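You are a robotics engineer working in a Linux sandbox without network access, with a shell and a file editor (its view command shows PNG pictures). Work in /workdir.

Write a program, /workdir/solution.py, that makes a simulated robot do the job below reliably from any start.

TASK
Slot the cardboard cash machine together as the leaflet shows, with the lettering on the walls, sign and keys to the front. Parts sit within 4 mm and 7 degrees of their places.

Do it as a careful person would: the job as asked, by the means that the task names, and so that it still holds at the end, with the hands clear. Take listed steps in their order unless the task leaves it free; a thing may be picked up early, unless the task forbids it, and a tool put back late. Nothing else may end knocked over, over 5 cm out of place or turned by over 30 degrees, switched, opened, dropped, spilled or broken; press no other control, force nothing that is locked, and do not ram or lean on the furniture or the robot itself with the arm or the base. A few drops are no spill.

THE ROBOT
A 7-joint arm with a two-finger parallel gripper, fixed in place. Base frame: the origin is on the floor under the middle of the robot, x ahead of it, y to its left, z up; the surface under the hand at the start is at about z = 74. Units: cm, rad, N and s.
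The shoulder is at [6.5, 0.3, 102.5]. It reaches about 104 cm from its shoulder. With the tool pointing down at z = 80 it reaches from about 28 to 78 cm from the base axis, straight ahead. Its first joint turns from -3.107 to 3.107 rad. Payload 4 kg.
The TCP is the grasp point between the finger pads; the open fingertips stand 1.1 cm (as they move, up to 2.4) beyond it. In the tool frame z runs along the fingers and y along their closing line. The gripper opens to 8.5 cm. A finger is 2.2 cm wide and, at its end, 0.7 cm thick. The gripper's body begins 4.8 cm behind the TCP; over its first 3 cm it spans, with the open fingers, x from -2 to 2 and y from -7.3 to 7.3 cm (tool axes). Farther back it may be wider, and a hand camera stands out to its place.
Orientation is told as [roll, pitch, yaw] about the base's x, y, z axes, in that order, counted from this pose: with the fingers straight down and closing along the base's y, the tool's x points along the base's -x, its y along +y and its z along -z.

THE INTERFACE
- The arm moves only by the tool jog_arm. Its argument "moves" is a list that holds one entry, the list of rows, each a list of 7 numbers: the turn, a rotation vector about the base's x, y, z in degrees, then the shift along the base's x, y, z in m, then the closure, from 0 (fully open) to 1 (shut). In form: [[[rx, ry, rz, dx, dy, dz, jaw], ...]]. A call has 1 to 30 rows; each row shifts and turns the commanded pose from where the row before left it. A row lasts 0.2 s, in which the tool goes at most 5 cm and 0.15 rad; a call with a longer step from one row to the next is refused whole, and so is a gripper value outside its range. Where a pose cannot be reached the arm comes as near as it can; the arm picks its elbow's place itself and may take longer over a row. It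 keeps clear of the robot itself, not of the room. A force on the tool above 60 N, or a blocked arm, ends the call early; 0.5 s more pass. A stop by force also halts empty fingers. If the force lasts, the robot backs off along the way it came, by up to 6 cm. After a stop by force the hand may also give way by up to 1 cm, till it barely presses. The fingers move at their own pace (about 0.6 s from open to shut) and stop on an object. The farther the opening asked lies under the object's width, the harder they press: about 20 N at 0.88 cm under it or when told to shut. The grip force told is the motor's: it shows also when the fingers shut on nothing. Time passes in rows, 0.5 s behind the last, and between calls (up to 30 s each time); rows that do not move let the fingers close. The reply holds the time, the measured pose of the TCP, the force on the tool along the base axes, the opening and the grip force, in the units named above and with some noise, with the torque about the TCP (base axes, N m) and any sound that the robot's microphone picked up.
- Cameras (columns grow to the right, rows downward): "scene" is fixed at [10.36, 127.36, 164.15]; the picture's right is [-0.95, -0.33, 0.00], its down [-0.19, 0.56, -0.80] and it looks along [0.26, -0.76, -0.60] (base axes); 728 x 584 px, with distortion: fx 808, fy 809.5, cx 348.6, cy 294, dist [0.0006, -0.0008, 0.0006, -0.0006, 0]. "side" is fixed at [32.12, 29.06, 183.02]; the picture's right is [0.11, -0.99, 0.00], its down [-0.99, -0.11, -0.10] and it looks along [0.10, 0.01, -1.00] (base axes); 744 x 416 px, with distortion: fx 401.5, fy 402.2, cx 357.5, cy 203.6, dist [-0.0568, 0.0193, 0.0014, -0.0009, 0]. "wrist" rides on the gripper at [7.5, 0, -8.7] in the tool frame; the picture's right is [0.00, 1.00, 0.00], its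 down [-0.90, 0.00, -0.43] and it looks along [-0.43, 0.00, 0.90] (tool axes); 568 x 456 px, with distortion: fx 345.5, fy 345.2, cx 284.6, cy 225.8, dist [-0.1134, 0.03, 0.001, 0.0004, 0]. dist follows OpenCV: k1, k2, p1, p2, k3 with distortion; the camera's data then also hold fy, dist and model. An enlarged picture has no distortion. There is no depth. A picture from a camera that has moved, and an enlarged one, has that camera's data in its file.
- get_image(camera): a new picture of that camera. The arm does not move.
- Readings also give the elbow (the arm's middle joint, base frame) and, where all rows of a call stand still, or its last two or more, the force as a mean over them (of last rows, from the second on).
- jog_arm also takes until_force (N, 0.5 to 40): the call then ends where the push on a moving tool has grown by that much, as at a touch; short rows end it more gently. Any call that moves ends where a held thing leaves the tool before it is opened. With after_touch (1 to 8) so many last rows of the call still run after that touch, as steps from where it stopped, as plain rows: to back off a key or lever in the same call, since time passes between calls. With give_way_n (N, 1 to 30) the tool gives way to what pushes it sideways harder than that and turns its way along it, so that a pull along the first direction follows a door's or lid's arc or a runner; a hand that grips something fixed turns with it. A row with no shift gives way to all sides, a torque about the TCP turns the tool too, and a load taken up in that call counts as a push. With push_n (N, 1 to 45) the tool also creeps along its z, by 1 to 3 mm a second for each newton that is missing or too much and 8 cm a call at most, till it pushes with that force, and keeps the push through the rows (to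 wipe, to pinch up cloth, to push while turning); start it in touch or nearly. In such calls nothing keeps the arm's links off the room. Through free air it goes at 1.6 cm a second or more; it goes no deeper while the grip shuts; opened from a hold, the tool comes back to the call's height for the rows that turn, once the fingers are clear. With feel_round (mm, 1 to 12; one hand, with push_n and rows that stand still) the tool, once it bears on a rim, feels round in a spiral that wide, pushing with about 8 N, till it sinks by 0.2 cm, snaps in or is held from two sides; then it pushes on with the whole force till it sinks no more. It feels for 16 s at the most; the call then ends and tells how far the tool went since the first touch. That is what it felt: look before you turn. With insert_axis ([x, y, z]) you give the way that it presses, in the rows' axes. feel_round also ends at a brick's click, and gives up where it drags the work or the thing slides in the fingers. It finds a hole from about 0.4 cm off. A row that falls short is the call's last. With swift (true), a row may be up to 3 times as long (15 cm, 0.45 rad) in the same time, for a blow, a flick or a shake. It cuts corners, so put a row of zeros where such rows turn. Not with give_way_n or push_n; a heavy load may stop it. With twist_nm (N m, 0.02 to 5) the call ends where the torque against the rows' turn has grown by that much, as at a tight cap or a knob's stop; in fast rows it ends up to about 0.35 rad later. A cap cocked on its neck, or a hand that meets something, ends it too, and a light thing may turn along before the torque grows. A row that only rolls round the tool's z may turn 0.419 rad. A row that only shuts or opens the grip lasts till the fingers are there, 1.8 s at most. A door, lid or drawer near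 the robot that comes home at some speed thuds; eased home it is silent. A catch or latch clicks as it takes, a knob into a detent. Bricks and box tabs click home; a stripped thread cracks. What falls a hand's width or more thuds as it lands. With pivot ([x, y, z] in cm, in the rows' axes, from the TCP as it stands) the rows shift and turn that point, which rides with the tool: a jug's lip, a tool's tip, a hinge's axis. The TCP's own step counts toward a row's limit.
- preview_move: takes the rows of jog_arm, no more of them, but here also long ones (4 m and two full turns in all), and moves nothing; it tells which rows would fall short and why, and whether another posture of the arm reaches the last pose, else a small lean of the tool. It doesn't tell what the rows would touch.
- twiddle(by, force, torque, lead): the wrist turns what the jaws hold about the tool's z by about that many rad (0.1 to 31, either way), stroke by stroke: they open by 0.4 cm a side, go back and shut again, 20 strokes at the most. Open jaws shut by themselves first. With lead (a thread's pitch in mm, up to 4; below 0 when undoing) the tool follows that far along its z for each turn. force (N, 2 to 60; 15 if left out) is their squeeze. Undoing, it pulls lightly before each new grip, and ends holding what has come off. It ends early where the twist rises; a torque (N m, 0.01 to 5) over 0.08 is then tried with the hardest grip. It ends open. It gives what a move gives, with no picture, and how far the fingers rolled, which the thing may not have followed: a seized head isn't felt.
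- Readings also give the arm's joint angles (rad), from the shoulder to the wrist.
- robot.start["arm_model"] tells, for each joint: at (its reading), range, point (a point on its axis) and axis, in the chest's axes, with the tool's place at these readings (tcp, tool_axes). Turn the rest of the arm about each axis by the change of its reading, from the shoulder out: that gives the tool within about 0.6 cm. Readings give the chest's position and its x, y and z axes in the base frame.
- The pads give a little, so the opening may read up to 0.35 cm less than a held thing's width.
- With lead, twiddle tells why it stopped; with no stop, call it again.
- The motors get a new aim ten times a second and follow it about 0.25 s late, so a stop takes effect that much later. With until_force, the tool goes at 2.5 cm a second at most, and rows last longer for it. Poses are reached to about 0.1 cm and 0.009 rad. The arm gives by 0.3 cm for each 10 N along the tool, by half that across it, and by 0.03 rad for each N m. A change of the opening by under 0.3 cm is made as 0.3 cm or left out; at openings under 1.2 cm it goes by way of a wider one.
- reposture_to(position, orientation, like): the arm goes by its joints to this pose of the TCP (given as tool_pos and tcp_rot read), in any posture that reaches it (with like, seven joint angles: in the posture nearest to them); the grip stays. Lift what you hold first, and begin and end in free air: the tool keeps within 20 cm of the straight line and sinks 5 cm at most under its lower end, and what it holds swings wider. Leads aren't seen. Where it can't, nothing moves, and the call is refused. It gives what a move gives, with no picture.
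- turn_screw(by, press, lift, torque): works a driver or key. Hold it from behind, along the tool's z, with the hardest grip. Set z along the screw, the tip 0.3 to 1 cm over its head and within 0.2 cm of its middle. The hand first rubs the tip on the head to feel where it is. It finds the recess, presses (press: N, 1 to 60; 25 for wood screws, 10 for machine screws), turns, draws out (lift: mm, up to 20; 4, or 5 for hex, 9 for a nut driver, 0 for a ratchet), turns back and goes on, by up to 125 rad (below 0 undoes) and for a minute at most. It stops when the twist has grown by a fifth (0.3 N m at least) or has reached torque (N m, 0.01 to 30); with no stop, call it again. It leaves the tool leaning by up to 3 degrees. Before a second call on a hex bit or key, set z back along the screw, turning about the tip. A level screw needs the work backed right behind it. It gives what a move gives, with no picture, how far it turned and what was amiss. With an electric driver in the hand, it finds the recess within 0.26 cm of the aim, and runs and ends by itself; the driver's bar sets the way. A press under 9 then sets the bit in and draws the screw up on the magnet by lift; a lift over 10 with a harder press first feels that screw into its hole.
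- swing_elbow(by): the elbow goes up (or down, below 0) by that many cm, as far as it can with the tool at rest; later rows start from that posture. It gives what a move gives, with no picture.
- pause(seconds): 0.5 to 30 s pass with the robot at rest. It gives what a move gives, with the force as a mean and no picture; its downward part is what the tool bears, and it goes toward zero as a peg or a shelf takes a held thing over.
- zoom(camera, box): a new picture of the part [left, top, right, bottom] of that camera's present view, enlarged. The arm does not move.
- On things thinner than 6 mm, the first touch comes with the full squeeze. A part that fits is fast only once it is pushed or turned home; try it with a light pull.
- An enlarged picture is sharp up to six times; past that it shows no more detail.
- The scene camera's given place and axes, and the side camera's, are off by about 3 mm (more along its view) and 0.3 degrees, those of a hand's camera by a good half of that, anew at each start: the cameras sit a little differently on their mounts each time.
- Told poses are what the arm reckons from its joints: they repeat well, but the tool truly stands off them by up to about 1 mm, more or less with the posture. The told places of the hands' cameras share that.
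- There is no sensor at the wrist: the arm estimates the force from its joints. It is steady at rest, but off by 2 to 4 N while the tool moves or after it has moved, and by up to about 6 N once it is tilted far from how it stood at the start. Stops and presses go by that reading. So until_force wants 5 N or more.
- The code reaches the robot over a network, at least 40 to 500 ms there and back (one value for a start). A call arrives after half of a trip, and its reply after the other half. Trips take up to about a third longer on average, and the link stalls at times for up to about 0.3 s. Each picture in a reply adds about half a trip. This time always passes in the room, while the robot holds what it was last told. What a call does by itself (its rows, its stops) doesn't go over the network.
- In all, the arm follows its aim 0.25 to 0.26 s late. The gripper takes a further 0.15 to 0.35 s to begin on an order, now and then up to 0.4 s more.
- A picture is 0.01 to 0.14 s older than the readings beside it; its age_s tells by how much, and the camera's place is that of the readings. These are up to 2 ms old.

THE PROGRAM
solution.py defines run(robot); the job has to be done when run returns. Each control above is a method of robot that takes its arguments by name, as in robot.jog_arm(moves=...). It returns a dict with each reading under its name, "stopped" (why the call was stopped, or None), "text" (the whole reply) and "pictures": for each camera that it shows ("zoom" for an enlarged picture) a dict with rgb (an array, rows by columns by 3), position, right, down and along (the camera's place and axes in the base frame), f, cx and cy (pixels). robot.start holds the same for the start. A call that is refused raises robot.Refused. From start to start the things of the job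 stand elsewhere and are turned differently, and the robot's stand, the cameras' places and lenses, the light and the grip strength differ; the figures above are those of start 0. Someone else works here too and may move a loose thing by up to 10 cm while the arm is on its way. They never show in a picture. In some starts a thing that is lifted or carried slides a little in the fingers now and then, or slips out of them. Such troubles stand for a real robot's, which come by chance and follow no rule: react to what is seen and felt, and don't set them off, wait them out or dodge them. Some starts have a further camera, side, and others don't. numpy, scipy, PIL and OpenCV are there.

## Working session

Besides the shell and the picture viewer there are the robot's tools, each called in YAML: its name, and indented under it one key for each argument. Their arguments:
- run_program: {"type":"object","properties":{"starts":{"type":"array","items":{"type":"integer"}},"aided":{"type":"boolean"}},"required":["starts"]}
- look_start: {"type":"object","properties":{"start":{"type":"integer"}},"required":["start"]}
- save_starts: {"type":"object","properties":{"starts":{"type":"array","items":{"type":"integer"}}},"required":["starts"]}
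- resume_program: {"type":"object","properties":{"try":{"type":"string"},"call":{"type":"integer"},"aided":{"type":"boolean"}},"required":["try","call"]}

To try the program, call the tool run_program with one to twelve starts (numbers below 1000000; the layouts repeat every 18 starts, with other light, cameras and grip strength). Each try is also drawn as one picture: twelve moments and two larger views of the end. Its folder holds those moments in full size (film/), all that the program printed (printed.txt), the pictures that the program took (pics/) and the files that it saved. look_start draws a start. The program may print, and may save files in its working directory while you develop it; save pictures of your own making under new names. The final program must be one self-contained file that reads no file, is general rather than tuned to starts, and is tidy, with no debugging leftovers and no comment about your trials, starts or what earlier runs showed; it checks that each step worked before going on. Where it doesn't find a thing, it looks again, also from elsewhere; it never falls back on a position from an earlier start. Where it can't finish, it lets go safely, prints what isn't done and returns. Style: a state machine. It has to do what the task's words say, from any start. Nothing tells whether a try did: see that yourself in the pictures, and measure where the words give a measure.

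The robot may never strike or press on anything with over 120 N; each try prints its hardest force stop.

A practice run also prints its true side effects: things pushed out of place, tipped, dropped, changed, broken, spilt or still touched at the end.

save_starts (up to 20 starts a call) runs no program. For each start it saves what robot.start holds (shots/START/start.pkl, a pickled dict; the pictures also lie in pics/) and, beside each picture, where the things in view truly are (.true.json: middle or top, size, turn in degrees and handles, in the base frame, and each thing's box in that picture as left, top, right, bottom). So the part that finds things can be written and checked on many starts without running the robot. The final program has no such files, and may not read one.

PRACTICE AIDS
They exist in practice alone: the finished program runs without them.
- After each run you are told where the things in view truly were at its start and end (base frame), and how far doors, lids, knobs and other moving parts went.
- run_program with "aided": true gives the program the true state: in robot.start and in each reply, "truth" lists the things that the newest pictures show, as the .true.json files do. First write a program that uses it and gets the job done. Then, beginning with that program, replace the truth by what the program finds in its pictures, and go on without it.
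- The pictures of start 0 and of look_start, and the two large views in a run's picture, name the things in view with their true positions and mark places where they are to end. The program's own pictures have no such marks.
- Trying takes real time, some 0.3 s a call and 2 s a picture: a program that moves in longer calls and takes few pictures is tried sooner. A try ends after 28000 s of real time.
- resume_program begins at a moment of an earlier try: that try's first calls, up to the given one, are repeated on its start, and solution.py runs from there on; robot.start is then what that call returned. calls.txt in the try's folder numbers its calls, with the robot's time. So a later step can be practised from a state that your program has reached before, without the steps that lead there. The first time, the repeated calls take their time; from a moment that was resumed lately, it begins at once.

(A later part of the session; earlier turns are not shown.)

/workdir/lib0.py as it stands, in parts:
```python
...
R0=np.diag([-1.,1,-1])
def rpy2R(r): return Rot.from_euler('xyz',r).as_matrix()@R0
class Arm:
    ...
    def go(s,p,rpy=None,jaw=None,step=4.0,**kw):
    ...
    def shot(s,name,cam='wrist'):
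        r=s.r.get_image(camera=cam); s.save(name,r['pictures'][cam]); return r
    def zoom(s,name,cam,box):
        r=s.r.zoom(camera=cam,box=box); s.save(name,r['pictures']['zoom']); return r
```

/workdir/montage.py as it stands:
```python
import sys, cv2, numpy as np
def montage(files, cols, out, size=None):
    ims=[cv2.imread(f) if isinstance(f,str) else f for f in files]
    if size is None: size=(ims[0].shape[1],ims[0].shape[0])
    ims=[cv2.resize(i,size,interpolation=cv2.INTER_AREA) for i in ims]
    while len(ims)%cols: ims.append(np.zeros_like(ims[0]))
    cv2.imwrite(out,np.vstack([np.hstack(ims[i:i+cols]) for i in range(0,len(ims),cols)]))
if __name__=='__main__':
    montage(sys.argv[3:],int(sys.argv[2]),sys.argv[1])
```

View /workdir/runs/002_start0/leaf_scene.png

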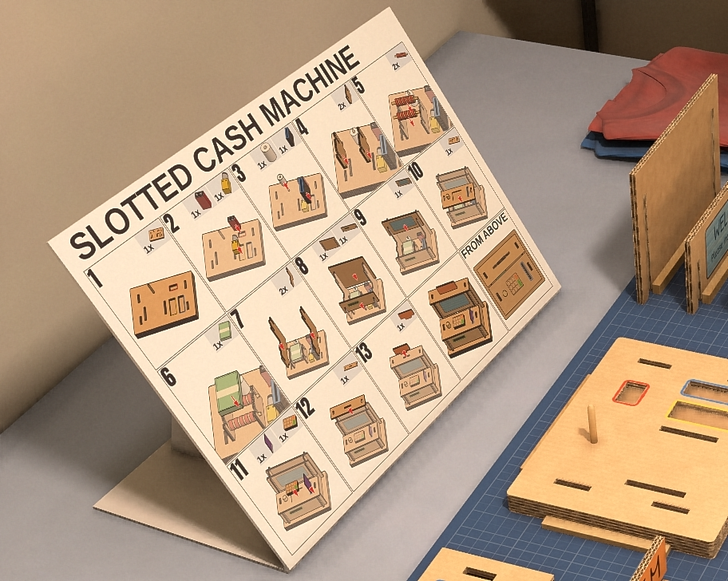

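View /workdir/runs/002_start0/leaf_w.png

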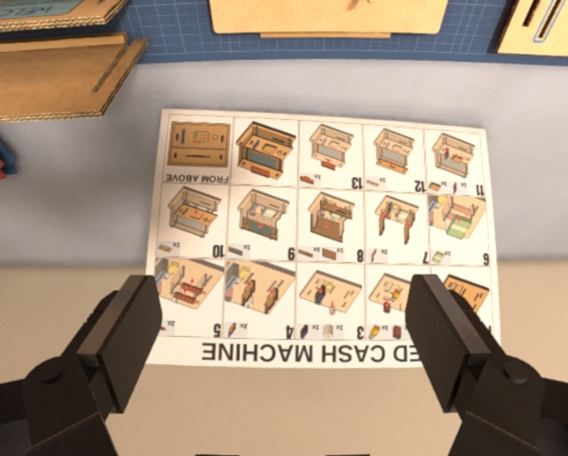

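View /workdir/runs/002_start0/film.png

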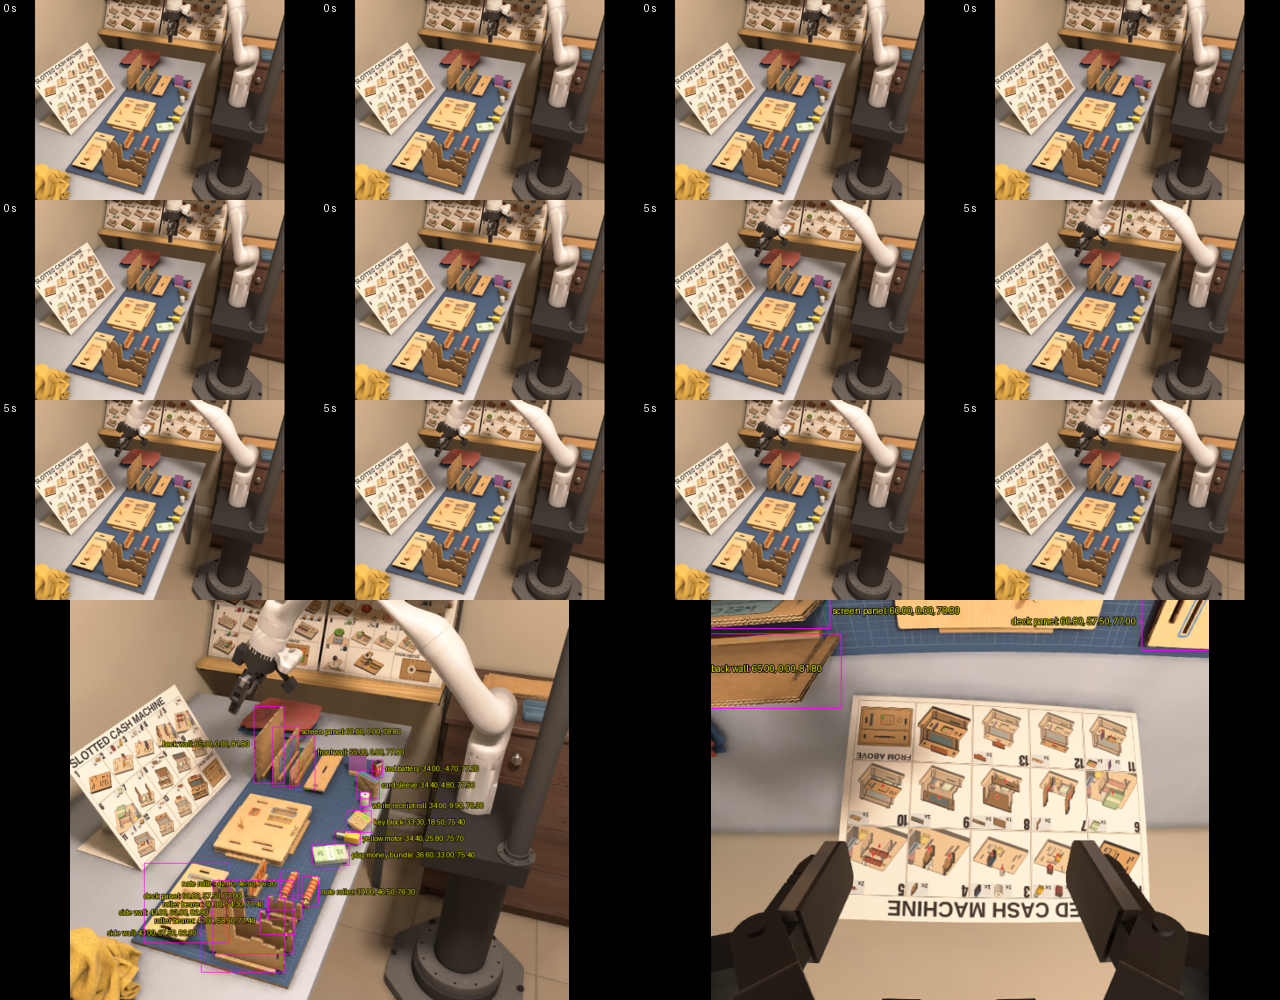

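```bash
cd /workdir; python3 -c "
import json,pickle,numpy as np
np.set_printoptions(precision=3,suppress=True,linewidth=200)
for s in range(18):
    d=pickle.load(open(f'shots/{s}/start.pkl','rb'))
    w=d['pictures']['wrist']
    print(s,d['tool_pos'],d['joint angles'],d['elbow'],w['position']-d['tool_pos'],w['along'],w['cx'],w['cy'],w['dist'])
for s in range(18):
    d=pickle.load(open(f'shots/{s}/start.pkl','rb'))
    w=d['pictures']['scene']; print(w['position'],w['along'],w['dist'],d['pictures']['side']['position'])
"
cat > kin.py <<'E'
import numpy as np
from scipy.spatial.transform import Rotation as Rot
class Kin:
    def __init__(s,start):
        m=start['arm_model']; s.at=np.array(m['at']); s.rng=np.array(m['range'])
        C=np.array(start['chest axes']).T; c=np.array(start['chest position'])
        s.pt=np.array(m['point'])@C.T+c; s.ax=np.array(m['axis'])@C.T; s.ax/=np.linalg.norm(s.ax,axis=1)[:,None]
        s.tcp=C@np.array(m['tcp'])+c; s.R=C@np.array(m['tool_axes']).T
    def fk(s,q):
        R=np.eye(3); t=np.zeros(3); P=[]; A=[]
        for i in range(7):
            P.append(R@s.pt[i]+t); A.append(R@s.ax[i])
            Ri=Rot.from_rotvec(s.ax[i]*(q[i]-s.at[i])).as_matrix()
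            t=t+R@(s.pt[i]-Ri@s.pt[i]); R=R@Ri
        return R@s.tcp+t,R@s.R,np.array(P),np.array(A)
    def ik(s,p,R,q0,it=100,pull=None):
        q=np.array(q0,float)
        for _ in range(it):
            x,Rx,P,A=s.fk(q)
            e=np.r_[(p-x)/30,Rot.from_matrix(R@Rx.T).as_rotvec()]
            J=np.vstack([np.cross(A,x-P).T/30,A.T])
            Jp=J.T@np.linalg.inv(J@J.T+1e-4*np.eye(6))
            dq=Jp@e
            if pull is not None: dq+=(np.eye(7)-Jp@J)@(pull(q))*0.3
            dq*=min(1,0.3/np.abs(dq).max())
            q=np.clip(q+dq,s.rng[:,0],s.rng[:,1])
            if np.abs(dq).max()<1e-4:break
        return q,np.linalg.norm(e[:3])*30,np.linalg.norm(e[3:])
E
python3 -c "
import pickle,numpy as np
from kin import *
from lib0 import *
np.set_printoptions(precision=3,suppress=True,linewidth=200)
d=pickle.load(open(f'shots/0/start.pkl','rb')); k=Kin(d)
for s in (1,5,14):
    e=pickle.load(open(f'shots/{s}/start.pkl','rb')); print(k.fk(e['joint angles'])[0],e['tool_pos'])
print(k.fk(np.zeros(7)))
for q0 in ([0,.5,0,1.5,0,1,0],[0,.5,0,1.5,0,1,1.5],[0,.5,0,1.5,0,1,-1.5]):
  print(k.ik(np.array([55,28,100.]),R0,q0))
"

```

```text
0 [43.63, -1.43, 105.82] [2.107, -0.726, 1.372, 1.662, 0.71, 1.634, 2.396] [20.9, -23.11, 134.41] [-7.52 -0.09  8.8 ] [ 0.432 -0.001 -0.902] 284.6 225.8 [-0.113  0.03   0.001  0.     0.   ]
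1 [34.87, 30.03, 99.1] [0.784, 0.309, -0.026, 1.672, 0.009, 1.157, 2.332] [15.39, 8.6, 142.61] [-7.63 -0.11  8.78] [ 0.432  0.001 -0.902] 284.6 225.8 [-0.113  0.03   0.001  0.     0.   ]
2 [46.0, -0.97, 105.32] [2.183, -0.764, 1.417, 1.606, 0.752, 1.648, 2.391] [23.41, -22.81, 133.3] [-7.64  0.02  8.83] [ 0.431  0.003 -0.902] 284.6 225.8 [-0.113  0.03   0.001  0.     0.   ]
3 [42.24, 18.22, 108.2] [0.045, 0.272, -0.559, 1.47, 0.143, 1.442, 2.534] [17.01, -0.1, 143.11] [-7.62  0.04  8.79] [ 0.431  0.002 -0.902] 284.6 225.8 [-0.113  0.03   0.001  0.     0.   ]
4 [44.65, 30.99, 99.28] [0.557, 0.494, -0.185, 1.389, 0.093, 1.267, 2.393] [23.1, 10.01, 139.6] [-7.65 -0.02  8.82] [ 0.429  0.001 -0.903] 284.6 225.8 [-0.113  0.03   0.001  0.     0.   ]
5 [38.96, 22.35, 107.4] [0.257, 0.241, -0.433, 1.517, 0.101, 1.405, 2.445] [15.6, 1.89, 143.39] [-7.43 -0.09  8.79] [ 0.43   0.002 -0.903] 284.6 225.8 [-0.113  0.03   0.001  0.     0.   ]
6 [51.78, -16.59, 99.78] [0.086, 0.515, 0.707, 1.435, -0.339, 1.314, -2.498] [27.1, 1.09, 138.91] [-7.61  0.04  8.8 ] [ 0.432  0.    -0.902] 284.6 225.8 [-0.113  0.03   0.001  0.     0.   ]
7 [48.19, -16.55, 99.11] [0.126, 0.45, 0.754, 1.571, -0.321, 1.248, -2.459] [24.61, 1.6, 140.19] [-7.57  0.05  8.77] [ 0.431  0.001 -0.902] 284.6 225.8 [-0.113  0.03   0.001  0.     0.   ]
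8 [48.26, 25.01, 101.11] [0.258, 0.504, -0.449, 1.358, 0.218, 1.328, 2.429] [25.5, 4.6, 139.49] [-7.56  0.1   8.8 ] [ 0.43  -0.001 -0.903] 284.6 225.8 [-0.113  0.03   0.001  0.     0.   ]
9 [47.47, -9.45, 106.57] [0.218, 0.302, 0.618, 1.482, -0.175, 1.414, -2.737] [18.7, 2.11, 142.5] [-7.37 -0.05  8.81] [ 0.431  0.001 -0.903] 284.6 225.8 [-0.113  0.03   0.001  0.     0.   ]
10 [19.43, 41.67, 104.25] [1.243, 0.319, -0.017, 1.484, 0.005, 1.339, 1.88] [10.81, 12.32, 142.4] [-7.4  -0.03  8.81] [ 0.43   0.    -0.902] 284.6 225.8 [-0.113  0.03   0.001  0.     0.   ]
11 [37.15, 22.28, 106.81] [0.26, 0.208, -0.445, 1.576, 0.091, 1.379, 2.429] [14.21, 1.59, 143.71] [-7.56  0.09  8.81] [ 0.43   0.001 -0.903] 284.6 225.8 [-0.113  0.03   0.001  0.     0.   ]
12 [48.26, 2.82, 109.46] [-0.698, 0.581, -1.375, 1.365, 0.571, 1.635, 2.543] [22.6, -15.3, 137.98] [-7.41  0.04  8.79] [ 0.433  0.001 -0.901] 284.6 225.8 [-0.113  0.03   0.001  0.     0.   ]
13 [28.85, 42.07, 101.14] [1.059, 0.433, -0.016, 1.414, 0.007, 1.295, 2.066] [15.1, 15.11, 140.69] [-7.45 -0.06  8.79] [ 0.43   0.001 -0.903] 284.6 225.8 [-0.113  0.03   0.001  0.     0.   ]
14 [-4.58, -44.99, 99.77] [-1.785, 0.403, 0.028, 1.506, -0.012, 1.232, -1.326] [1.89, -16.0, 141.19] [-7.62  0.02  8.8 ] [ 0.431  0.001 -0.902] 284.6 225.8 [-0.113  0.03   0.001  0.     0.   ]
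15 [51.69, -16.8, 100.16] [0.075, 0.51, 0.7, 1.426, -0.33, 1.323, -2.499] [26.89, 0.88, 139.01] [-7.53 -0.13  8.79] [ 0.431  0.002 -0.902] 284.6 225.8 [-0.113  0.03   0.001  0.     0.   ]
16 [43.59, -18.89, 108.58] [0.017, 0.288, 0.672, 1.443, -0.178, 1.473, -2.492] [18.29, -0.47, 142.72] [-7.43  0.09  8.78] [ 0.43  -0.    -0.903] 284.6 225.8 [-0.113  0.03   0.001  0.     0.   ]
17 [40.49, -21.81, 109.12] [-0.178, 0.237, 0.513, 1.464, -0.117, 1.47, -2.452] [15.89, -2.41, 143.3] [-7.59  0.13  8.81] [ 0.43   0.001 -0.903] 284.6 225.8 [-0.113  0.03   0.001  0.     0.   ]
[ 10.36 127.36 164.15] [ 0.261 -0.759 -0.596] [ 0.001 -0.001  0.001 -0.001  0.   ] [ 32.12  29.06 183.02]
[  5.74 -37.3  149.38] [ 0.449  0.558 -0.698] [ 0.001 -0.001  0.001 -0.001  0.   ] [ 10.2   11.22 214.66]
[-38.1  118.56 204.69] [ 0.482 -0.565 -0.67 ] [ 0.001 -0.001  0.001 -0.001  0.   ] [ 21.81  34.37 181.75]
[ 23.18 -44.3  151.15] [ 0.235  0.655 -0.718] [ 0.001 -0.001  0.001 -0.001  0.   ] [ 17.63  40.22 178.92]
[-18.26  82.76 139.64] [ 0.702 -0.48  -0.526] [ 0.001 -0.001  0.001 -0.001  0.   ] [  0.87  63.45 207.94]
[ 13.93  83.23 163.86] [ 0.314 -0.539 -0.782] [ 0.001 -0.001  0.001 -0.001  0.   ] [ 77.99  24.84 179.04]
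[-23.32 107.12 161.44] [ 0.546 -0.627 -0.556] [ 0.001 -0.001  0.001 -0.001  0.   ] [ 24.65  20.95 182.46]
[ -6.92  79.39 187.72] [ 0.434 -0.482 -0.761] [ 0.001 -0.001  0.001 -0.001  0.   ] [ 26.37  26.98 180.09]
[ 34.47  96.96 154.4 ] [ 0.104 -0.658 -0.745] [ 0.001 -0.001  0.001 -0.001  0.   ] [  6.89  59.42 208.55]
[ -0.72 118.01 169.87] [ 0.37  -0.678 -0.635] [ 0.001 -0.001  0.001 -0.001  0.   ] [ 27.73  16.35 182.77]
[ 13.14 -28.95 154.61] [ 0.413  0.547 -0.729] [ 0.001 -0.001  0.001 -0.001  0.   ] [ 28.43  52.87 179.23]
[ 19.32 102.76 147.17] [ 0.285 -0.712 -0.642] [ 0.001 -0.001  0.001 -0.001  0.   ] [ 33.47  26.54 186.3 ]
[ -7.97 104.83 172.26] [ 0.396 -0.658 -0.641] [ 0.001 -0.001  0.001 -0.001  0.   ] [ 23.72  49.35 177.71]
[ 23.1  -21.97 164.21] [ 0.323  0.419 -0.848] [ 0.001 -0.001  0.001 -0.001  0.   ] [ 38.77  37.96 181.39]
[ 65.27  16.33 164.98] [-0.224 -0.534 -0.815] [ 0.001 -0.001  0.001 -0.001  0.   ] [  4.79 -40.83 177.23]
[  3.6   62.79 158.7 ] [ 0.486 -0.469 -0.737] [ 0.001 -0.001  0.001 -0.001  0.   ] [ 35.57  13.91 182.45]
[  4.82  81.32 148.66] [ 0.455 -0.625 -0.634] [ 0.001 -0.001  0.001 -0.001  0.   ] [ 17.66  29.25 179.91]
[ 23.93  86.94 195.66] [ 0.219 -0.522 -0.824] [ 0.001 -0.001  0.001 -0.001  0.   ] [ 19.97  14.5  179.23]
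[34.858 30.141 99.08 ] [34.87, 30.03, 99.1]
[ 39.002  22.377 107.348] [38.96, 22.35, 107.4]
[ -4.521 -44.968  99.785] [-4.58, -44.99, 99.77]
(array([  6.002,   0.152, 206.927]), array([[-1.,  0.,  0.],
       [-0., -1., -0.],
       [ 0., -0.,  1.]]), array([[  6.01 ,   0.022,  89.63 ],
       [  6.008,  -0.511, 102.47 ],
       [  6.005,  -1.152, 123.508],
       [  6.011,  -0.509, 144.544],
       [  6.013,   0.122, 165.384],
       [  6.009,   0.142, 175.977],
       [  6.006,   0.156, 192.727]]), array([[ 0.,  0.,  1.],
       [-0.,  1.,  0.],
       [-0., -0., -1.],
       [-0.,  1.,  0.],
       [-0.,  0., -1.],
       [-0.,  1.,  0.],
       [-0.,  0., -1.]]))
(array([ 0.181,  0.757, -0.757,  1.066,  0.493,  1.485,  2.313]), np.float64(0.00017848772227722622), np.float64(3.845685868447119e-06))
(array([ 0.316,  0.687, -0.422,  1.073,  0.266,  1.431,  2.453]), np.float64(9.910033543248417e-05), np.float64(1.5309069511662306e-06))
(array([ 1.063,  0.978,  1.498,  1.115, -1.003,  1.764, -3.054]), np.float64(1.0387672079327226e-05), np.float64(0.0013674644767725746))
```

```bash
cd /workdir; cat kin.py >> lib0.py; cat >> lib0.py <<'E'
def repost(a,p,rpy,q0):
    k=Kin(a.r.start); R=rpy2R(np.radians(rpy)); q,e,_=k.ik(np.array(p,float),R,q0)
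    a.last=a.r.reposture_to(position=list(map(float,p)),orientation=list(map(float,np.radians(rpy))),like=list(map(float,q)))
    a.p=np.array(p,float); a.R=R; print('repost',q,a.last['text'])
def project(pic,P):
    d=np.array(P,float)-pic['position']; z=d@pic['along']; x=d@pic['right']/z; y=d@pic['down']/z
    k=pic.get('dist')
    if k is not None:
        r2=x*x+y*y; g=1+k[0]*r2+k[1]*r2*r2
        x,y=x*g+2*k[2]*x*y+k[3]*(r2+2*x*x),y*g+k[2]*(r2+2*y*y)+2*k[3]*x*y
    return np.stack([pic['cx']+pic['f']*x,pic['cy']+pic.get('fy',pic['f'])*y],-1)
E
cat lib0.py > solution.py; cat >> solution.py <<'E'
def run(robot):
    a=Arm(robot)
    a.go([44,0,112])
    repost(a,[55,28,112],[0,0,0],[0,.5,0,1.5,0,1,1.5])
    a.go([62,29,108],[0,-42,0])
    a.shot('leaf_w')
E
```

```text
(no output)
```

run_program:
  starts: [0]

```text
start 0: the program ran to its end; ended at 8 s after 4 calls; force stops 0; side effects: none; picture: runs/003_start0/film.png
truly, at the start (base frame, cm): yellow motor middle [34.4, 25.8, 75.7], turned 2.0 degrees; red battery middle [34.0, -4.7, 77.2], turned -123.0 degrees; card sleeve middle [34.4, 4.8, 77.5], turned 61.0 degrees; white receipt roll middle [34.0, 9.9, 76.3], turned -178.0 degrees; roller bearer middle [40.0, 58.5, 77.4], turned 0.0 degrees; roller bearer middle [40.0, 54.3, 77.4], turned 0.0 degrees; note roller middle [37.0, 46.5, 76.3], turned 0.0 degrees; note roller middle [42.0, 46.5, 76.3], turned 0.0 degrees; play money bundle middle [36.6, 33.0, 75.4], turned 117.0 degrees; side wall middle [43.0, 67.5, 82.9], turned 0.0 degrees; side wall middle [43.0, 63.0, 82.9], turned 0.0 degrees; front wall middle [55.0, 0.0, 77.8], turned -90.0 degrees; back wall middle [65.0, 0.0, 81.8], turned -90.0 degrees; screen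 panel middle [60.0, 0.0, 78.8], turned -90.0 degrees; deck panel middle [60.8, 57.5, 77.0], turned -90.0 degrees; key block middle [33.3, 18.5, 75.4], turned -102.0 degrees
truly, at the end (base frame, cm): yellow motor middle [34.4, 25.8, 75.7], turned 2.0 degrees; red battery middle [34.0, -4.7, 77.2], turned -123.0 degrees; card sleeve middle [34.4, 4.8, 77.5], turned 61.0 degrees; white receipt roll middle [34.0, 9.9, 76.3], turned -178.0 degrees; roller bearer middle [40.0, 58.5, 77.4], turned 0.0 degrees; roller bearer middle [40.0, 54.3, 77.4], turned 0.0 degrees; note roller middle [37.0, 46.5, 76.3], turned 0.0 degrees; note roller middle [42.0, 46.5, 76.3], turned 0.0 degrees; play money bundle middle [36.6, 33.0, 75.4], turned 117.0 degrees; side wall middle [43.0, 67.5, 82.9], turned 0.0 degrees; side wall middle [43.0, 63.0, 82.9], turned 0.0 degrees; front wall middle [55.0, 0.0, 77.8], turned -90.0 degrees; back wall middle [65.0, 0.0, 81.8], turned -90.0 degrees; screen panel middle [60.0, 0.0, 78.8], turned -90.0 degrees; deck panel middle [60.8, 57.5, 77.0], turned -90.0 degrees; key block middle [33.3, 18.5, 75.4], turned -102.0 degrees
go [ 44.   0. 112.] None -> [43.94, -0.05, 112.03] [0.0, -0.002, 0.0] None []
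repost [ 0.38133237  0.69051214 -0.40737811  0.66508915  0.26341164  1.8189753
  2.50503505] t: 6.4
tool_pos: [55.01, 28.0, 111.94]
tcp_rot: [0.002, -0.002, -0.002]
contact_force: [-1.4, -1.2, -0.1]
torque: [0.19, -0.13, -0.01]
gripper_width: 8.51
grip_force: 0.1
joint angles: [0.384, 0.686, -0.398, 0.674, 0.257, 1.812, 2.505]
elbow: [30.81, 9.39, 135.2]
chest position: [0.01, 0.02, 102.47]
chest axes: [[1.0, 0.0, 0.0], [0.0, 1.0, 0.0], [0.0, 0.0, 1.0]]
go [ 62.  29. 108.] [0, -42, 0] -> [62.03, 29.07, 108.03] [0.0, -0.733, 0.003] None []
```

View /workdir/runs/003_start0/leaf_w.png

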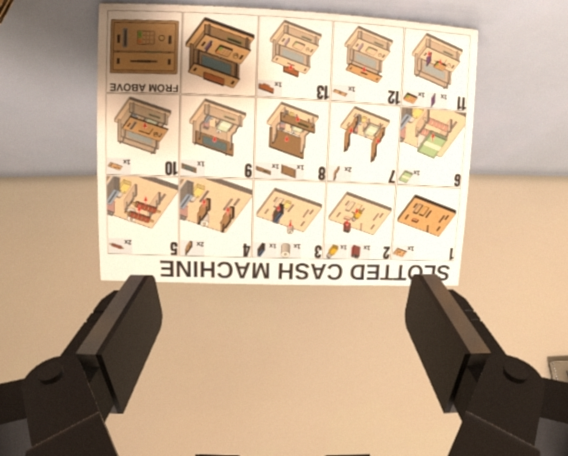

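```bash
cd /workdir; cat lib0.py > solution.py; cat >> solution.py <<'E'
def run(robot):
    a=Arm(robot)
    a.go([44,0,112])
    repost(a,[55,28,112],[0,0,0],[0,.5,0,1.5,0,1,1.5])
    a.go([62,29,108],[0,-42,0])
    n=1
    for y,xs in ((218,(426,361,290,217,143)),(142,(433,365,293,219,143)),(58,(437,367,295,220,144))):
        for x in xs:
            a.zoom(f'cell{n:02d}','wrist',[x-47,y-47,x+47,y+47]); n+=1
E
```

```text
(no output)
```

run_program:
  starts: [0]

```text
start 0: the program ran to its end; ended at 10 s after 18 calls; force stops 0; side effects: none; picture: runs/004_start0/film.png
truly, at the start (base frame, cm): yellow motor middle [34.4, 25.8, 75.7], turned 2.0 degrees; red battery middle [34.0, -4.7, 77.2], turned -123.0 degrees; card sleeve middle [34.4, 4.8, 77.5], turned 61.0 degrees; white receipt roll middle [34.0, 9.9, 76.3], turned -178.0 degrees; roller bearer middle [40.0, 58.5, 77.4], turned 0.0 degrees; roller bearer middle [40.0, 54.3, 77.4], turned 0.0 degrees; note roller middle [37.0, 46.5, 76.3], turned 0.0 degrees; note roller middle [42.0, 46.5, 76.3], turned 0.0 degrees; play money bundle middle [36.6, 33.0, 75.4], turned 117.0 degrees; side wall middle [43.0, 67.5, 82.9], turned 0.0 degrees; side wall middle [43.0, 63.0, 82.9], turned 0.0 degrees; front wall middle [55.0, 0.0, 77.8], turned -90.0 degrees; back wall middle [65.0, 0.0, 81.8], turned -90.0 degrees; screen panel middle [60.0, 0.0, 78.8], turned -90.0 degrees; deck panel middle [60.8, 57.5, 77.0], turned -90.0 degrees; key block middle [33.3, 18.5, 75.4], turned -102.0 degrees
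truly, at the end (base frame, cm): yellow motor middle [34.4, 25.8, 75.7], turned 2.0 degrees; red battery middle [34.0, -4.7, 77.2], turned -123.0 degrees; card sleeve middle [34.4, 4.8, 77.5], turned 61.0 degrees; white receipt roll middle [34.0, 9.9, 76.3], turned -178.0 degrees; roller bearer middle [40.0, 58.5, 77.4], turned 0.0 degrees; roller bearer middle [40.0, 54.3, 77.4], turned 0.0 degrees; note roller middle [37.0, 46.5, 76.3], turned 0.0 degrees; note roller middle [42.0, 46.5, 76.3], turned 0.0 degrees; play money bundle middle [36.6, 33.0, 75.4], turned 117.0 degrees; side wall middle [43.0, 67.5, 82.9], turned 0.0 degrees; side wall middle [43.0, 63.0, 82.9], turned 0.0 degrees; front wall middle [55.0, 0.0, 77.8], turned -90.0 degrees; back wall middle [65.0, 0.0, 81.8], turned -90.0 degrees; screen panel middle [60.0, 0.0, 78.8], turned -90.0 degrees; deck panel middle [60.8, 57.5, 77.0], turned -90.0 degrees; key block middle [33.3, 18.5, 75.4], turned -102.0 degrees
go [ 44.   0. 112.] None -> [43.94, -0.01, 112.03] [0.0, -0.002, 0.0] None []
repost [ 0.38133237  0.69051214 -0.40737811  0.66508915  0.26341164  1.8189753
  2.50503505] t: 6.4
tool_pos: [55.01, 28.01, 111.94]
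tcp_rot: [-0.002, -0.002, -0.002]
contact_force: [-1.9, -1.8, -0.5]
torque: [0.2, -0.22, 0.09]
gripper_width: 8.51
grip_force: 0.1
joint angles: [0.386, 0.688, -0.394, 0.67, 0.257, 1.813, 2.505]
elbow: [30.81, 9.49, 135.1]
chest position: [0.01, 0.02, 102.47]
chest axes: [[1.0, 0.0, 0.0], [0.0, 1.0, 0.0], [0.0, 0.0, 1.0]]
go [ 62.  29. 108.] [0, -42, 0] -> [62.01, 29.02, 108.05] [0.0, -0.731, 0.0] None []
```

```bash
cd /workdir; python3 -c "
from montage import *
import glob
d=sorted(glob.glob('runs/*'))[-1]
ims=[cv2.imread(f'{d}/cell{n:02d}.png')[::-1,::-1] for n in range(1,16)]
print(ims[0].shape)
montage(ims[:6],3,'v/m1.png',(568,568));montage(ims[6:12],3,'v/m2.png',(568,568));montage(ims[12:],3,'v/m3.png',(568,568))
"
```

```text
(453, 568, 3)
```

View /workdir/v/m1.png

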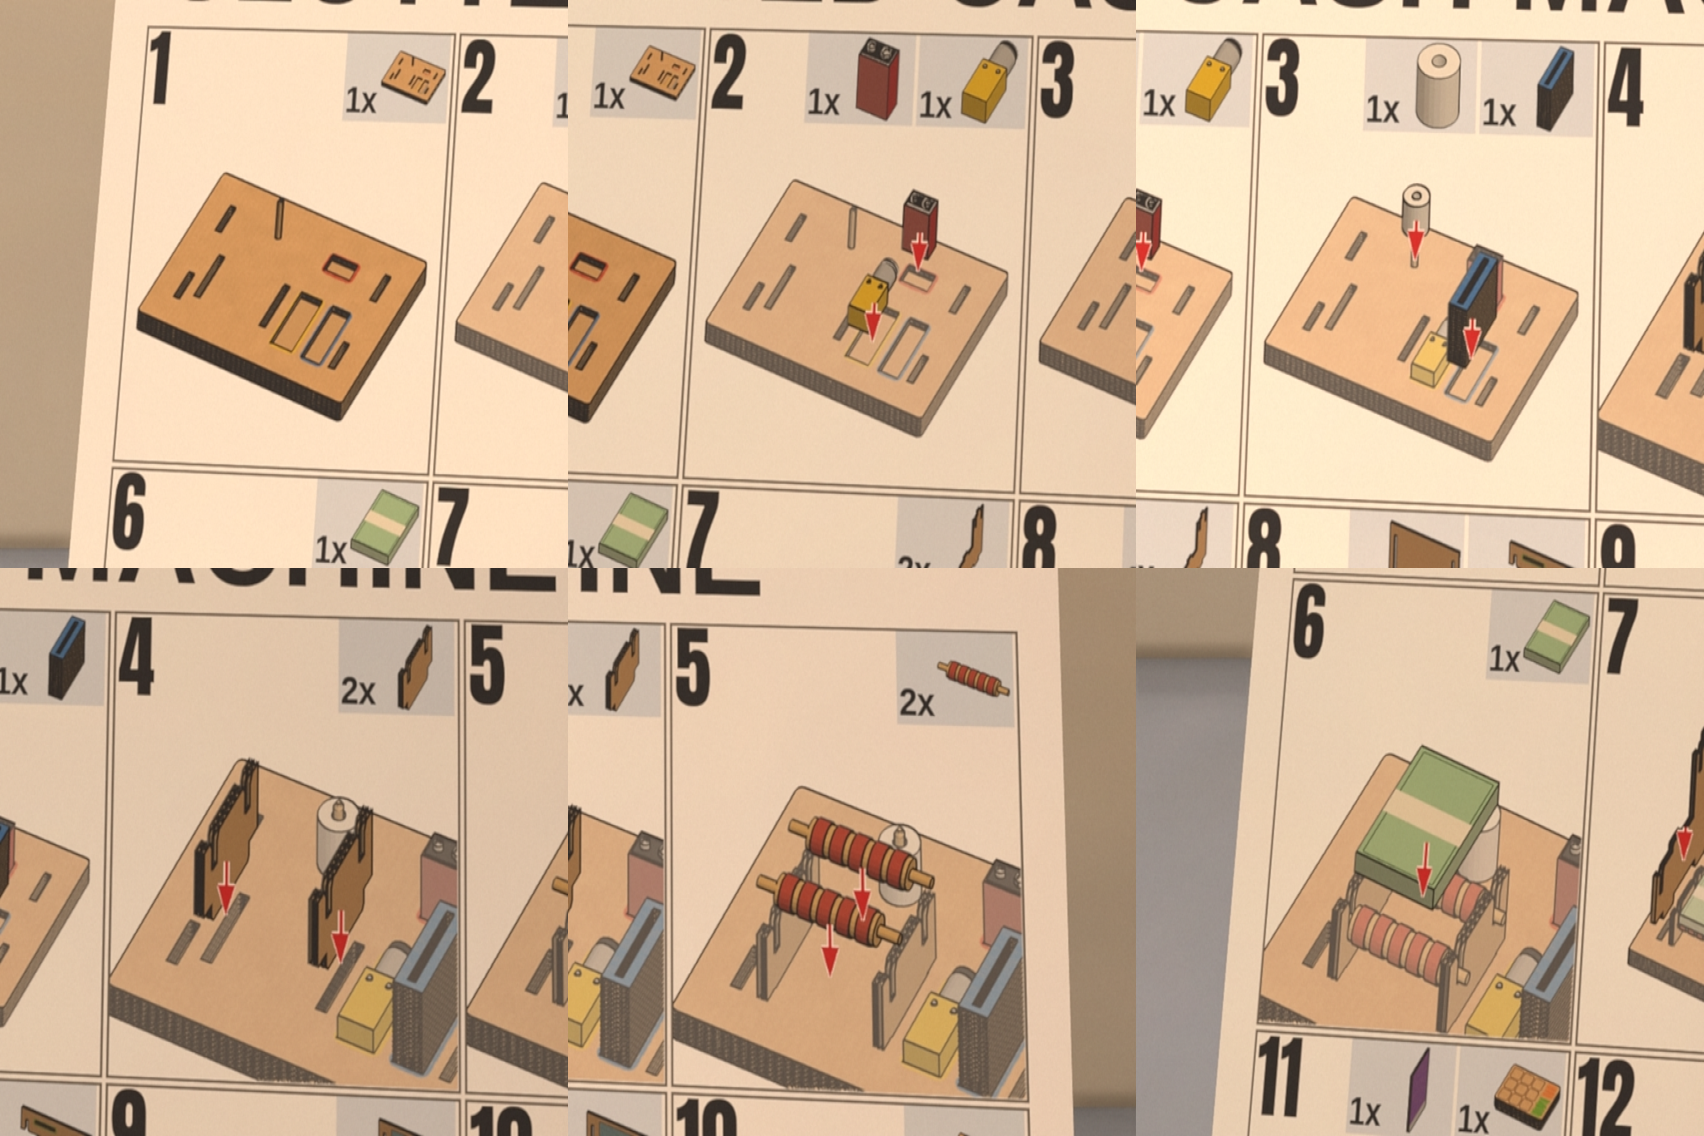

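View /workdir/v/m2.png

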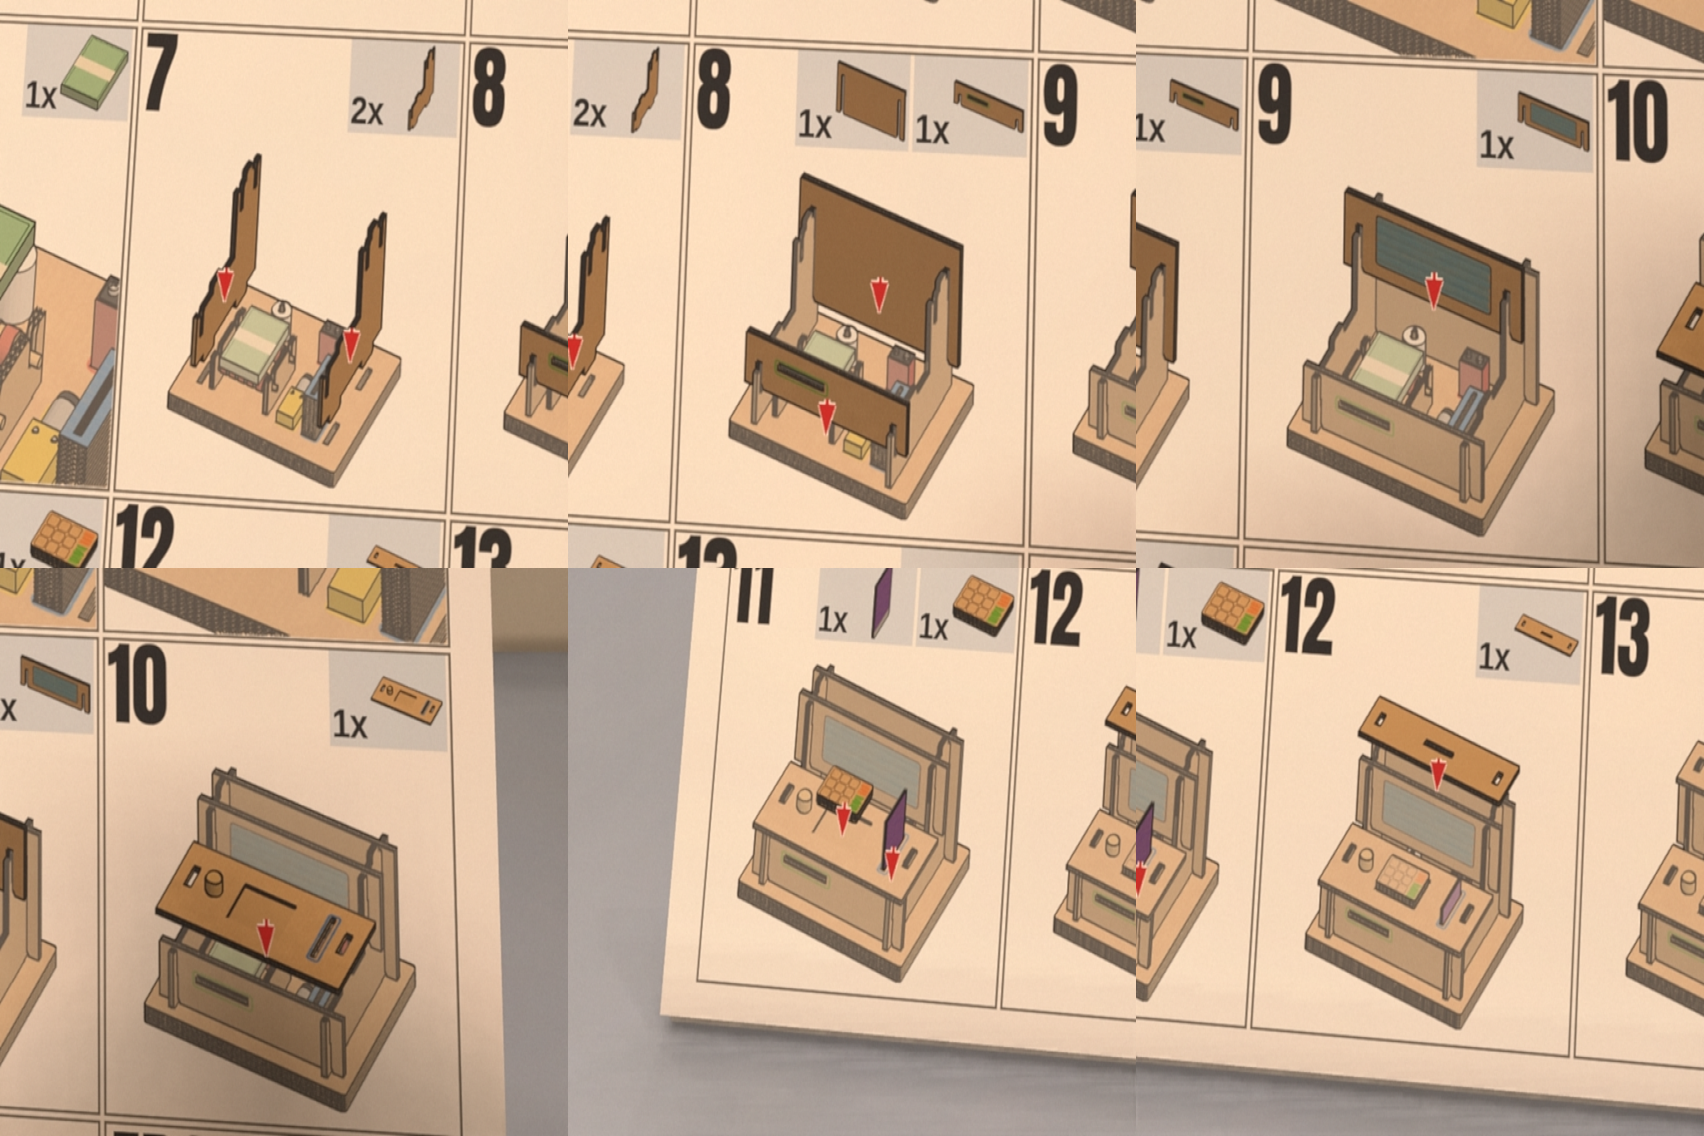

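View /workdir/v/m3.png

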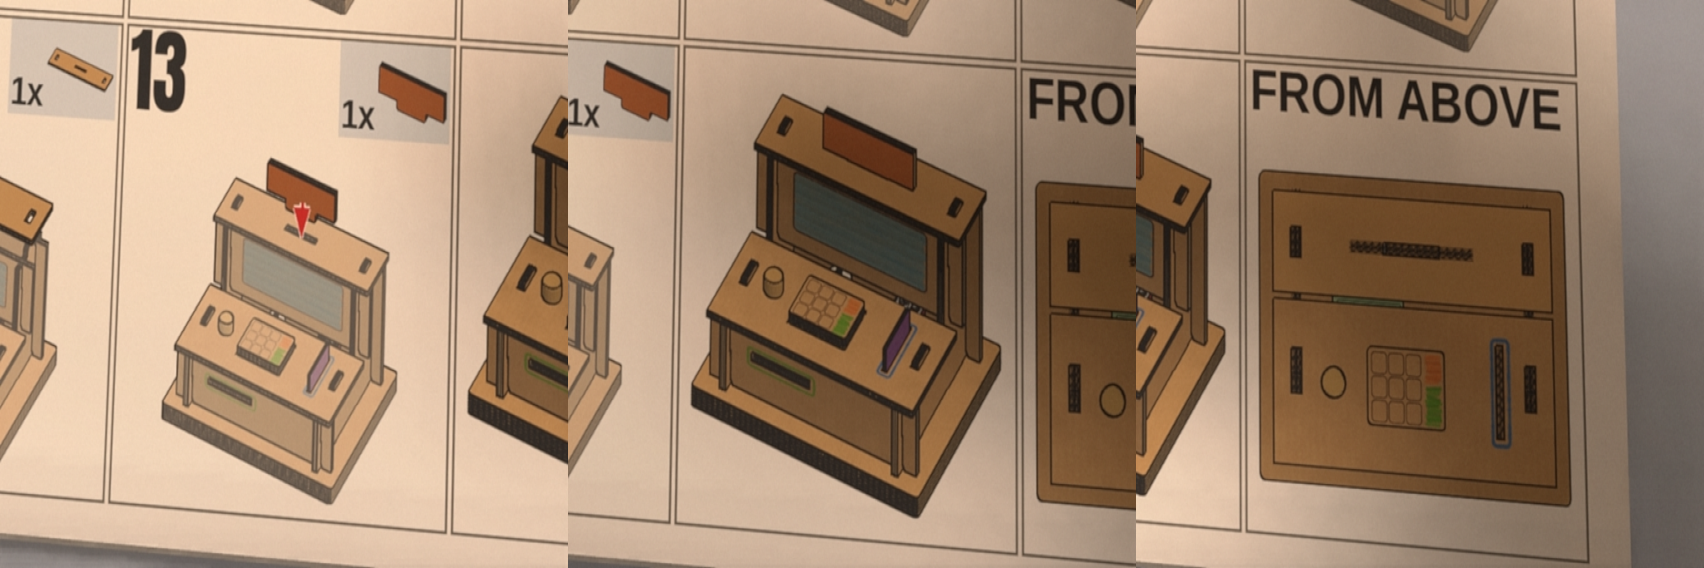

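```bash
cd /workdir; python3 -c "
from montage import *
ims=[cv2.imread(f'shots/{s}/pics/000_wrist.png')[260:420,70:180] for s in range(18)]
montage(ims,9,'v/m1.png',(220,320))
"
cat lib0.py > solution.py; cat >> solution.py <<'E'
def aim(a,target,dist,tilt,yaw,**kw):
    """camera looks at target from dist, with its axis tilted from the vertical by tilt (deg) toward the tool's forward"""
    R=Rot.from_euler('z',yaw,degrees=True).as_matrix()@Rot.from_euler('y',25.5-tilt,degrees=True).as_matrix()@R0
    al=R@np.array([-0.43,0,0.903]); c=np.array(target)-dist*al; p=c-R@np.array([7.5,0,-8.7])
    return p,Rot.from_matrix(R@R0.T).as_euler('xyz',degrees=True)
def tiles(a,name,pts,half):
    r=a.shot(name); pic=r['pictures']['wrist']
    for i,P in enumerate(pts):
        u,v=project(pic,P); u=np.clip(u,half,568-half); v=np.clip(v,half*.8,456-half*.8)
        a.zoom(f'{name}_z{i}','wrist',[int(u-half),int(v-half*.8),int(u+half),int(v+half*.8)])
def run(robot):
    a=Arm(robot)
    a.go([44,0,112])
    repost(a,[55,28,105],[0,0,0],[0,.5,0,1.5,0,1,1.5])
    a.go(*aim(a,[57,28,76],34,0,0)); tiles(a,'base',[[57,28,76]]+[[x,y,76] for x in (52,62) for y in (22,34)],80)
    a.go(*aim(a,[61,57,76],34,0,0)); tiles(a,'deck',[[61,y,76] for y in (52,62)],80)
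    a.go([50,50,110],[0,0,0]);
    a.go(*aim(a,[43,48,76],34,0,30)); tiles(a,'roll',[[40,47,76],[40,56,78],[49,46,78]],80)
    a.go([50,45,110],[0,0,90]);
    a.go(*aim(a,[41,57,78],34,55,90)); tiles(a,'bear',[[40,54.3,77.5],[43,63,80],[46,63,87]],80)
    a.go([45,40,110],[0,0,60]);
    a.go(*aim(a,[49,46,77],34,45,10)); tiles(a,'sign',[[49,46,77],[40,46,77]],80)
    a.go([50,25,110],[0,0,0]);
    repost(a,[50,0,110],[0,0,0],[0.4,.5,0.7,1.5,-.3,1.3,-2.5])
    a.go(*aim(a,[48,0,76],36,0,0)); tiles(a,'roof',[[48,y,76] for y in (-5,5)]+[[40,-5,77]],80)
    a.go(*aim(a,[58,0,79],36,45,0)); tiles(a,'walls',[[55,y,78] for y in (-6,6)]+[[63,y,82] for y in (-6,6)],80)
E
```

```text
(no output)
```

run_program:
  starts: [0]

```text
start 0: the program ran to its end; ended at 46 s after 43 calls; force stops 0; side effects: none; picture: runs/005_start0/film.png
truly, at the start (base frame, cm): yellow motor middle [34.4, 25.8, 75.7], turned 2.0 degrees; red battery middle [34.0, -4.7, 77.2], turned -123.0 degrees; card sleeve middle [34.4, 4.8, 77.5], turned 61.0 degrees; white receipt roll middle [34.0, 9.9, 76.3], turned -178.0 degrees; roller bearer middle [40.0, 58.5, 77.4], turned 0.0 degrees; roller bearer middle [40.0, 54.3, 77.4], turned 0.0 degrees; note roller middle [37.0, 46.5, 76.3], turned 0.0 degrees; note roller middle [42.0, 46.5, 76.3], turned 0.0 degrees; play money bundle middle [36.6, 33.0, 75.4], turned 117.0 degrees; side wall middle [43.0, 67.5, 82.9], turned 0.0 degrees; side wall middle [43.0, 63.0, 82.9], turned 0.0 degrees; front wall middle [55.0, 0.0, 77.8], turned -90.0 degrees; back wall middle [65.0, 0.0, 81.8], turned -90.0 degrees; screen panel middle [60.0, 0.0, 78.8], turned -90.0 degrees; deck panel middle [60.8, 57.5, 77.0], turned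 -90.0 degrees; key block middle [33.3, 18.5, 75.4], turned -102.0 degrees
truly, at the end (base frame, cm): yellow motor middle [34.4, 25.8, 75.7], turned 2.0 degrees; red battery middle [34.0, -4.7, 77.2], turned -123.0 degrees; card sleeve middle [34.4, 4.8, 77.5], turned 61.0 degrees; white receipt roll middle [34.0, 9.9, 76.3], turned -178.0 degrees; roller bearer middle [40.0, 58.5, 77.4], turned 0.0 degrees; roller bearer middle [40.0, 54.3, 77.4], turned 0.0 degrees; note roller middle [37.0, 46.5, 76.3], turned 0.0 degrees; note roller middle [42.0, 46.5, 76.3], turned 0.0 degrees; play money bundle middle [36.6, 33.0, 75.4], turned 117.0 degrees; side wall middle [43.0, 67.5, 82.9], turned 0.0 degrees; side wall middle [43.0, 63.0, 82.9], turned 0.0 degrees; front wall middle [55.0, 0.0, 77.8], turned -90.0 degrees; back wall middle [65.0, 0.0, 81.8], turned -90.0 degrees; screen panel middle [60.0, 0.0, 78.8], turned -90.0 degrees; deck panel middle [60.8, 57.5, 77.0], turned -90.0 degrees; key block middle [33.3, 18.5, 75.4], turned -102.0 degrees
go [ 44.   0. 112.] None -> [43.92, 0.01, 112.06] [0.0, -0.002, 0.0] None []
repost [ 0.33396509  0.67186013 -0.42063803  0.93540386  0.25705065  1.57793852
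  2.47252095] t: 6.5
tool_pos: [55.03, 28.03, 104.93]
tcp_rot: [0.0, 0.002, 0.004]
contact_force: [-2.1, -1.4, 0.1]
torque: [0.19, -0.27, 0.01]
gripper_width: 8.51
grip_force: 0.0
joint angles: [0.342, 0.672, -0.403, 0.934, 0.246, 1.578, 2.482]
elbow: [30.7, 8.2, 135.6]
chest position: [0.01, 0.02, 102.47]
chest axes: [[1.0, 0.0, 0.0], [0.0, 1.0, 0.0], [0.0, 0.0, 1.0]]
go [60.04569793 28.         98.92392044] [ 0.  25.5  0. ] -> [58.13, 27.99, 101.07] [0.0, 0.285, -0.002] None []
go [64.04569793 57.         98.92392044] [ 0.  25.5  0. ] -> [58.15, 28.55, 101.02] [0.002, 0.276, 0.0] None []
go [ 50.  50. 110.] [0, 0, 0] -> [44.1, 21.45, 112.17] [0.003, -0.167, 0.0] None []
go [45.63765178 49.52284896 98.92392044] [3.18055468e-15 2.55000000e+01 3.00000000e+01] -> [39.71, 21.04, 100.93] [0.002, 0.277, 0.524] None []
go [ 50.  45. 110.] [0, 0, 90] -> [43.18, 17.37, 110.09] [0.038, -0.096, 1.379] None []
go [41.         39.96876428 93.64351027] [-6.36110936e-15 -2.95000000e+01  9.00000000e+01] -> [34.14, 12.38, 93.66] [0.154, -0.599, 1.339] None []
go [ 45.  40. 110.] [0, 0, 60] -> [38.17, 12.45, 110.1] [0.035, -0.092, 0.848] None []
go [35.15751668 43.55919671 95.36329325] [  0.  -19.5  10. ] -> [28.3, 15.86, 95.36] [0.106, -0.424, -0.04] None []
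go [ 50.  25. 110.] [0, 0, 0] -> [43.16, -2.62, 110.02] [0.044, -0.085, -0.197] None []
repost [ 0.53659721  0.35679955  0.81355702  1.34061736 -0.25667647  1.55096607
 -2.89214141] t: 40.3
tool_pos: [49.98, 0.01, 109.94]
tcp_rot: [0.0, 0.003, 0.003]
contact_force: [-1.6, -1.2, 0.3]
torque: [0.18, -0.24, 0.05]
gripper_width: 8.51
grip_force: 0.1
joint angles: [0.515, 0.353, 0.778, 1.339, -0.244, 1.55, -2.901]
elbow: [19.39, 6.68, 141.8]
chest position: [0.01, 0.02, 102.47]
chest axes: [[1.0, 0.0, 0.0], [0.0, 1.0, 0.0], [0.0, 0.0, 1.0]]
go [ 51.04697762   0.         100.924229  ] [ 0.  25.5  0. ] -> [51.0, -0.07, 100.92] [0.002, 0.448, 0.002] None []
go [42.5304472   0.         98.77862988] [  0.  -19.5   0. ] -> [42.45, -0.04, 98.74] [0.004, -0.344, 0.002] None []
```

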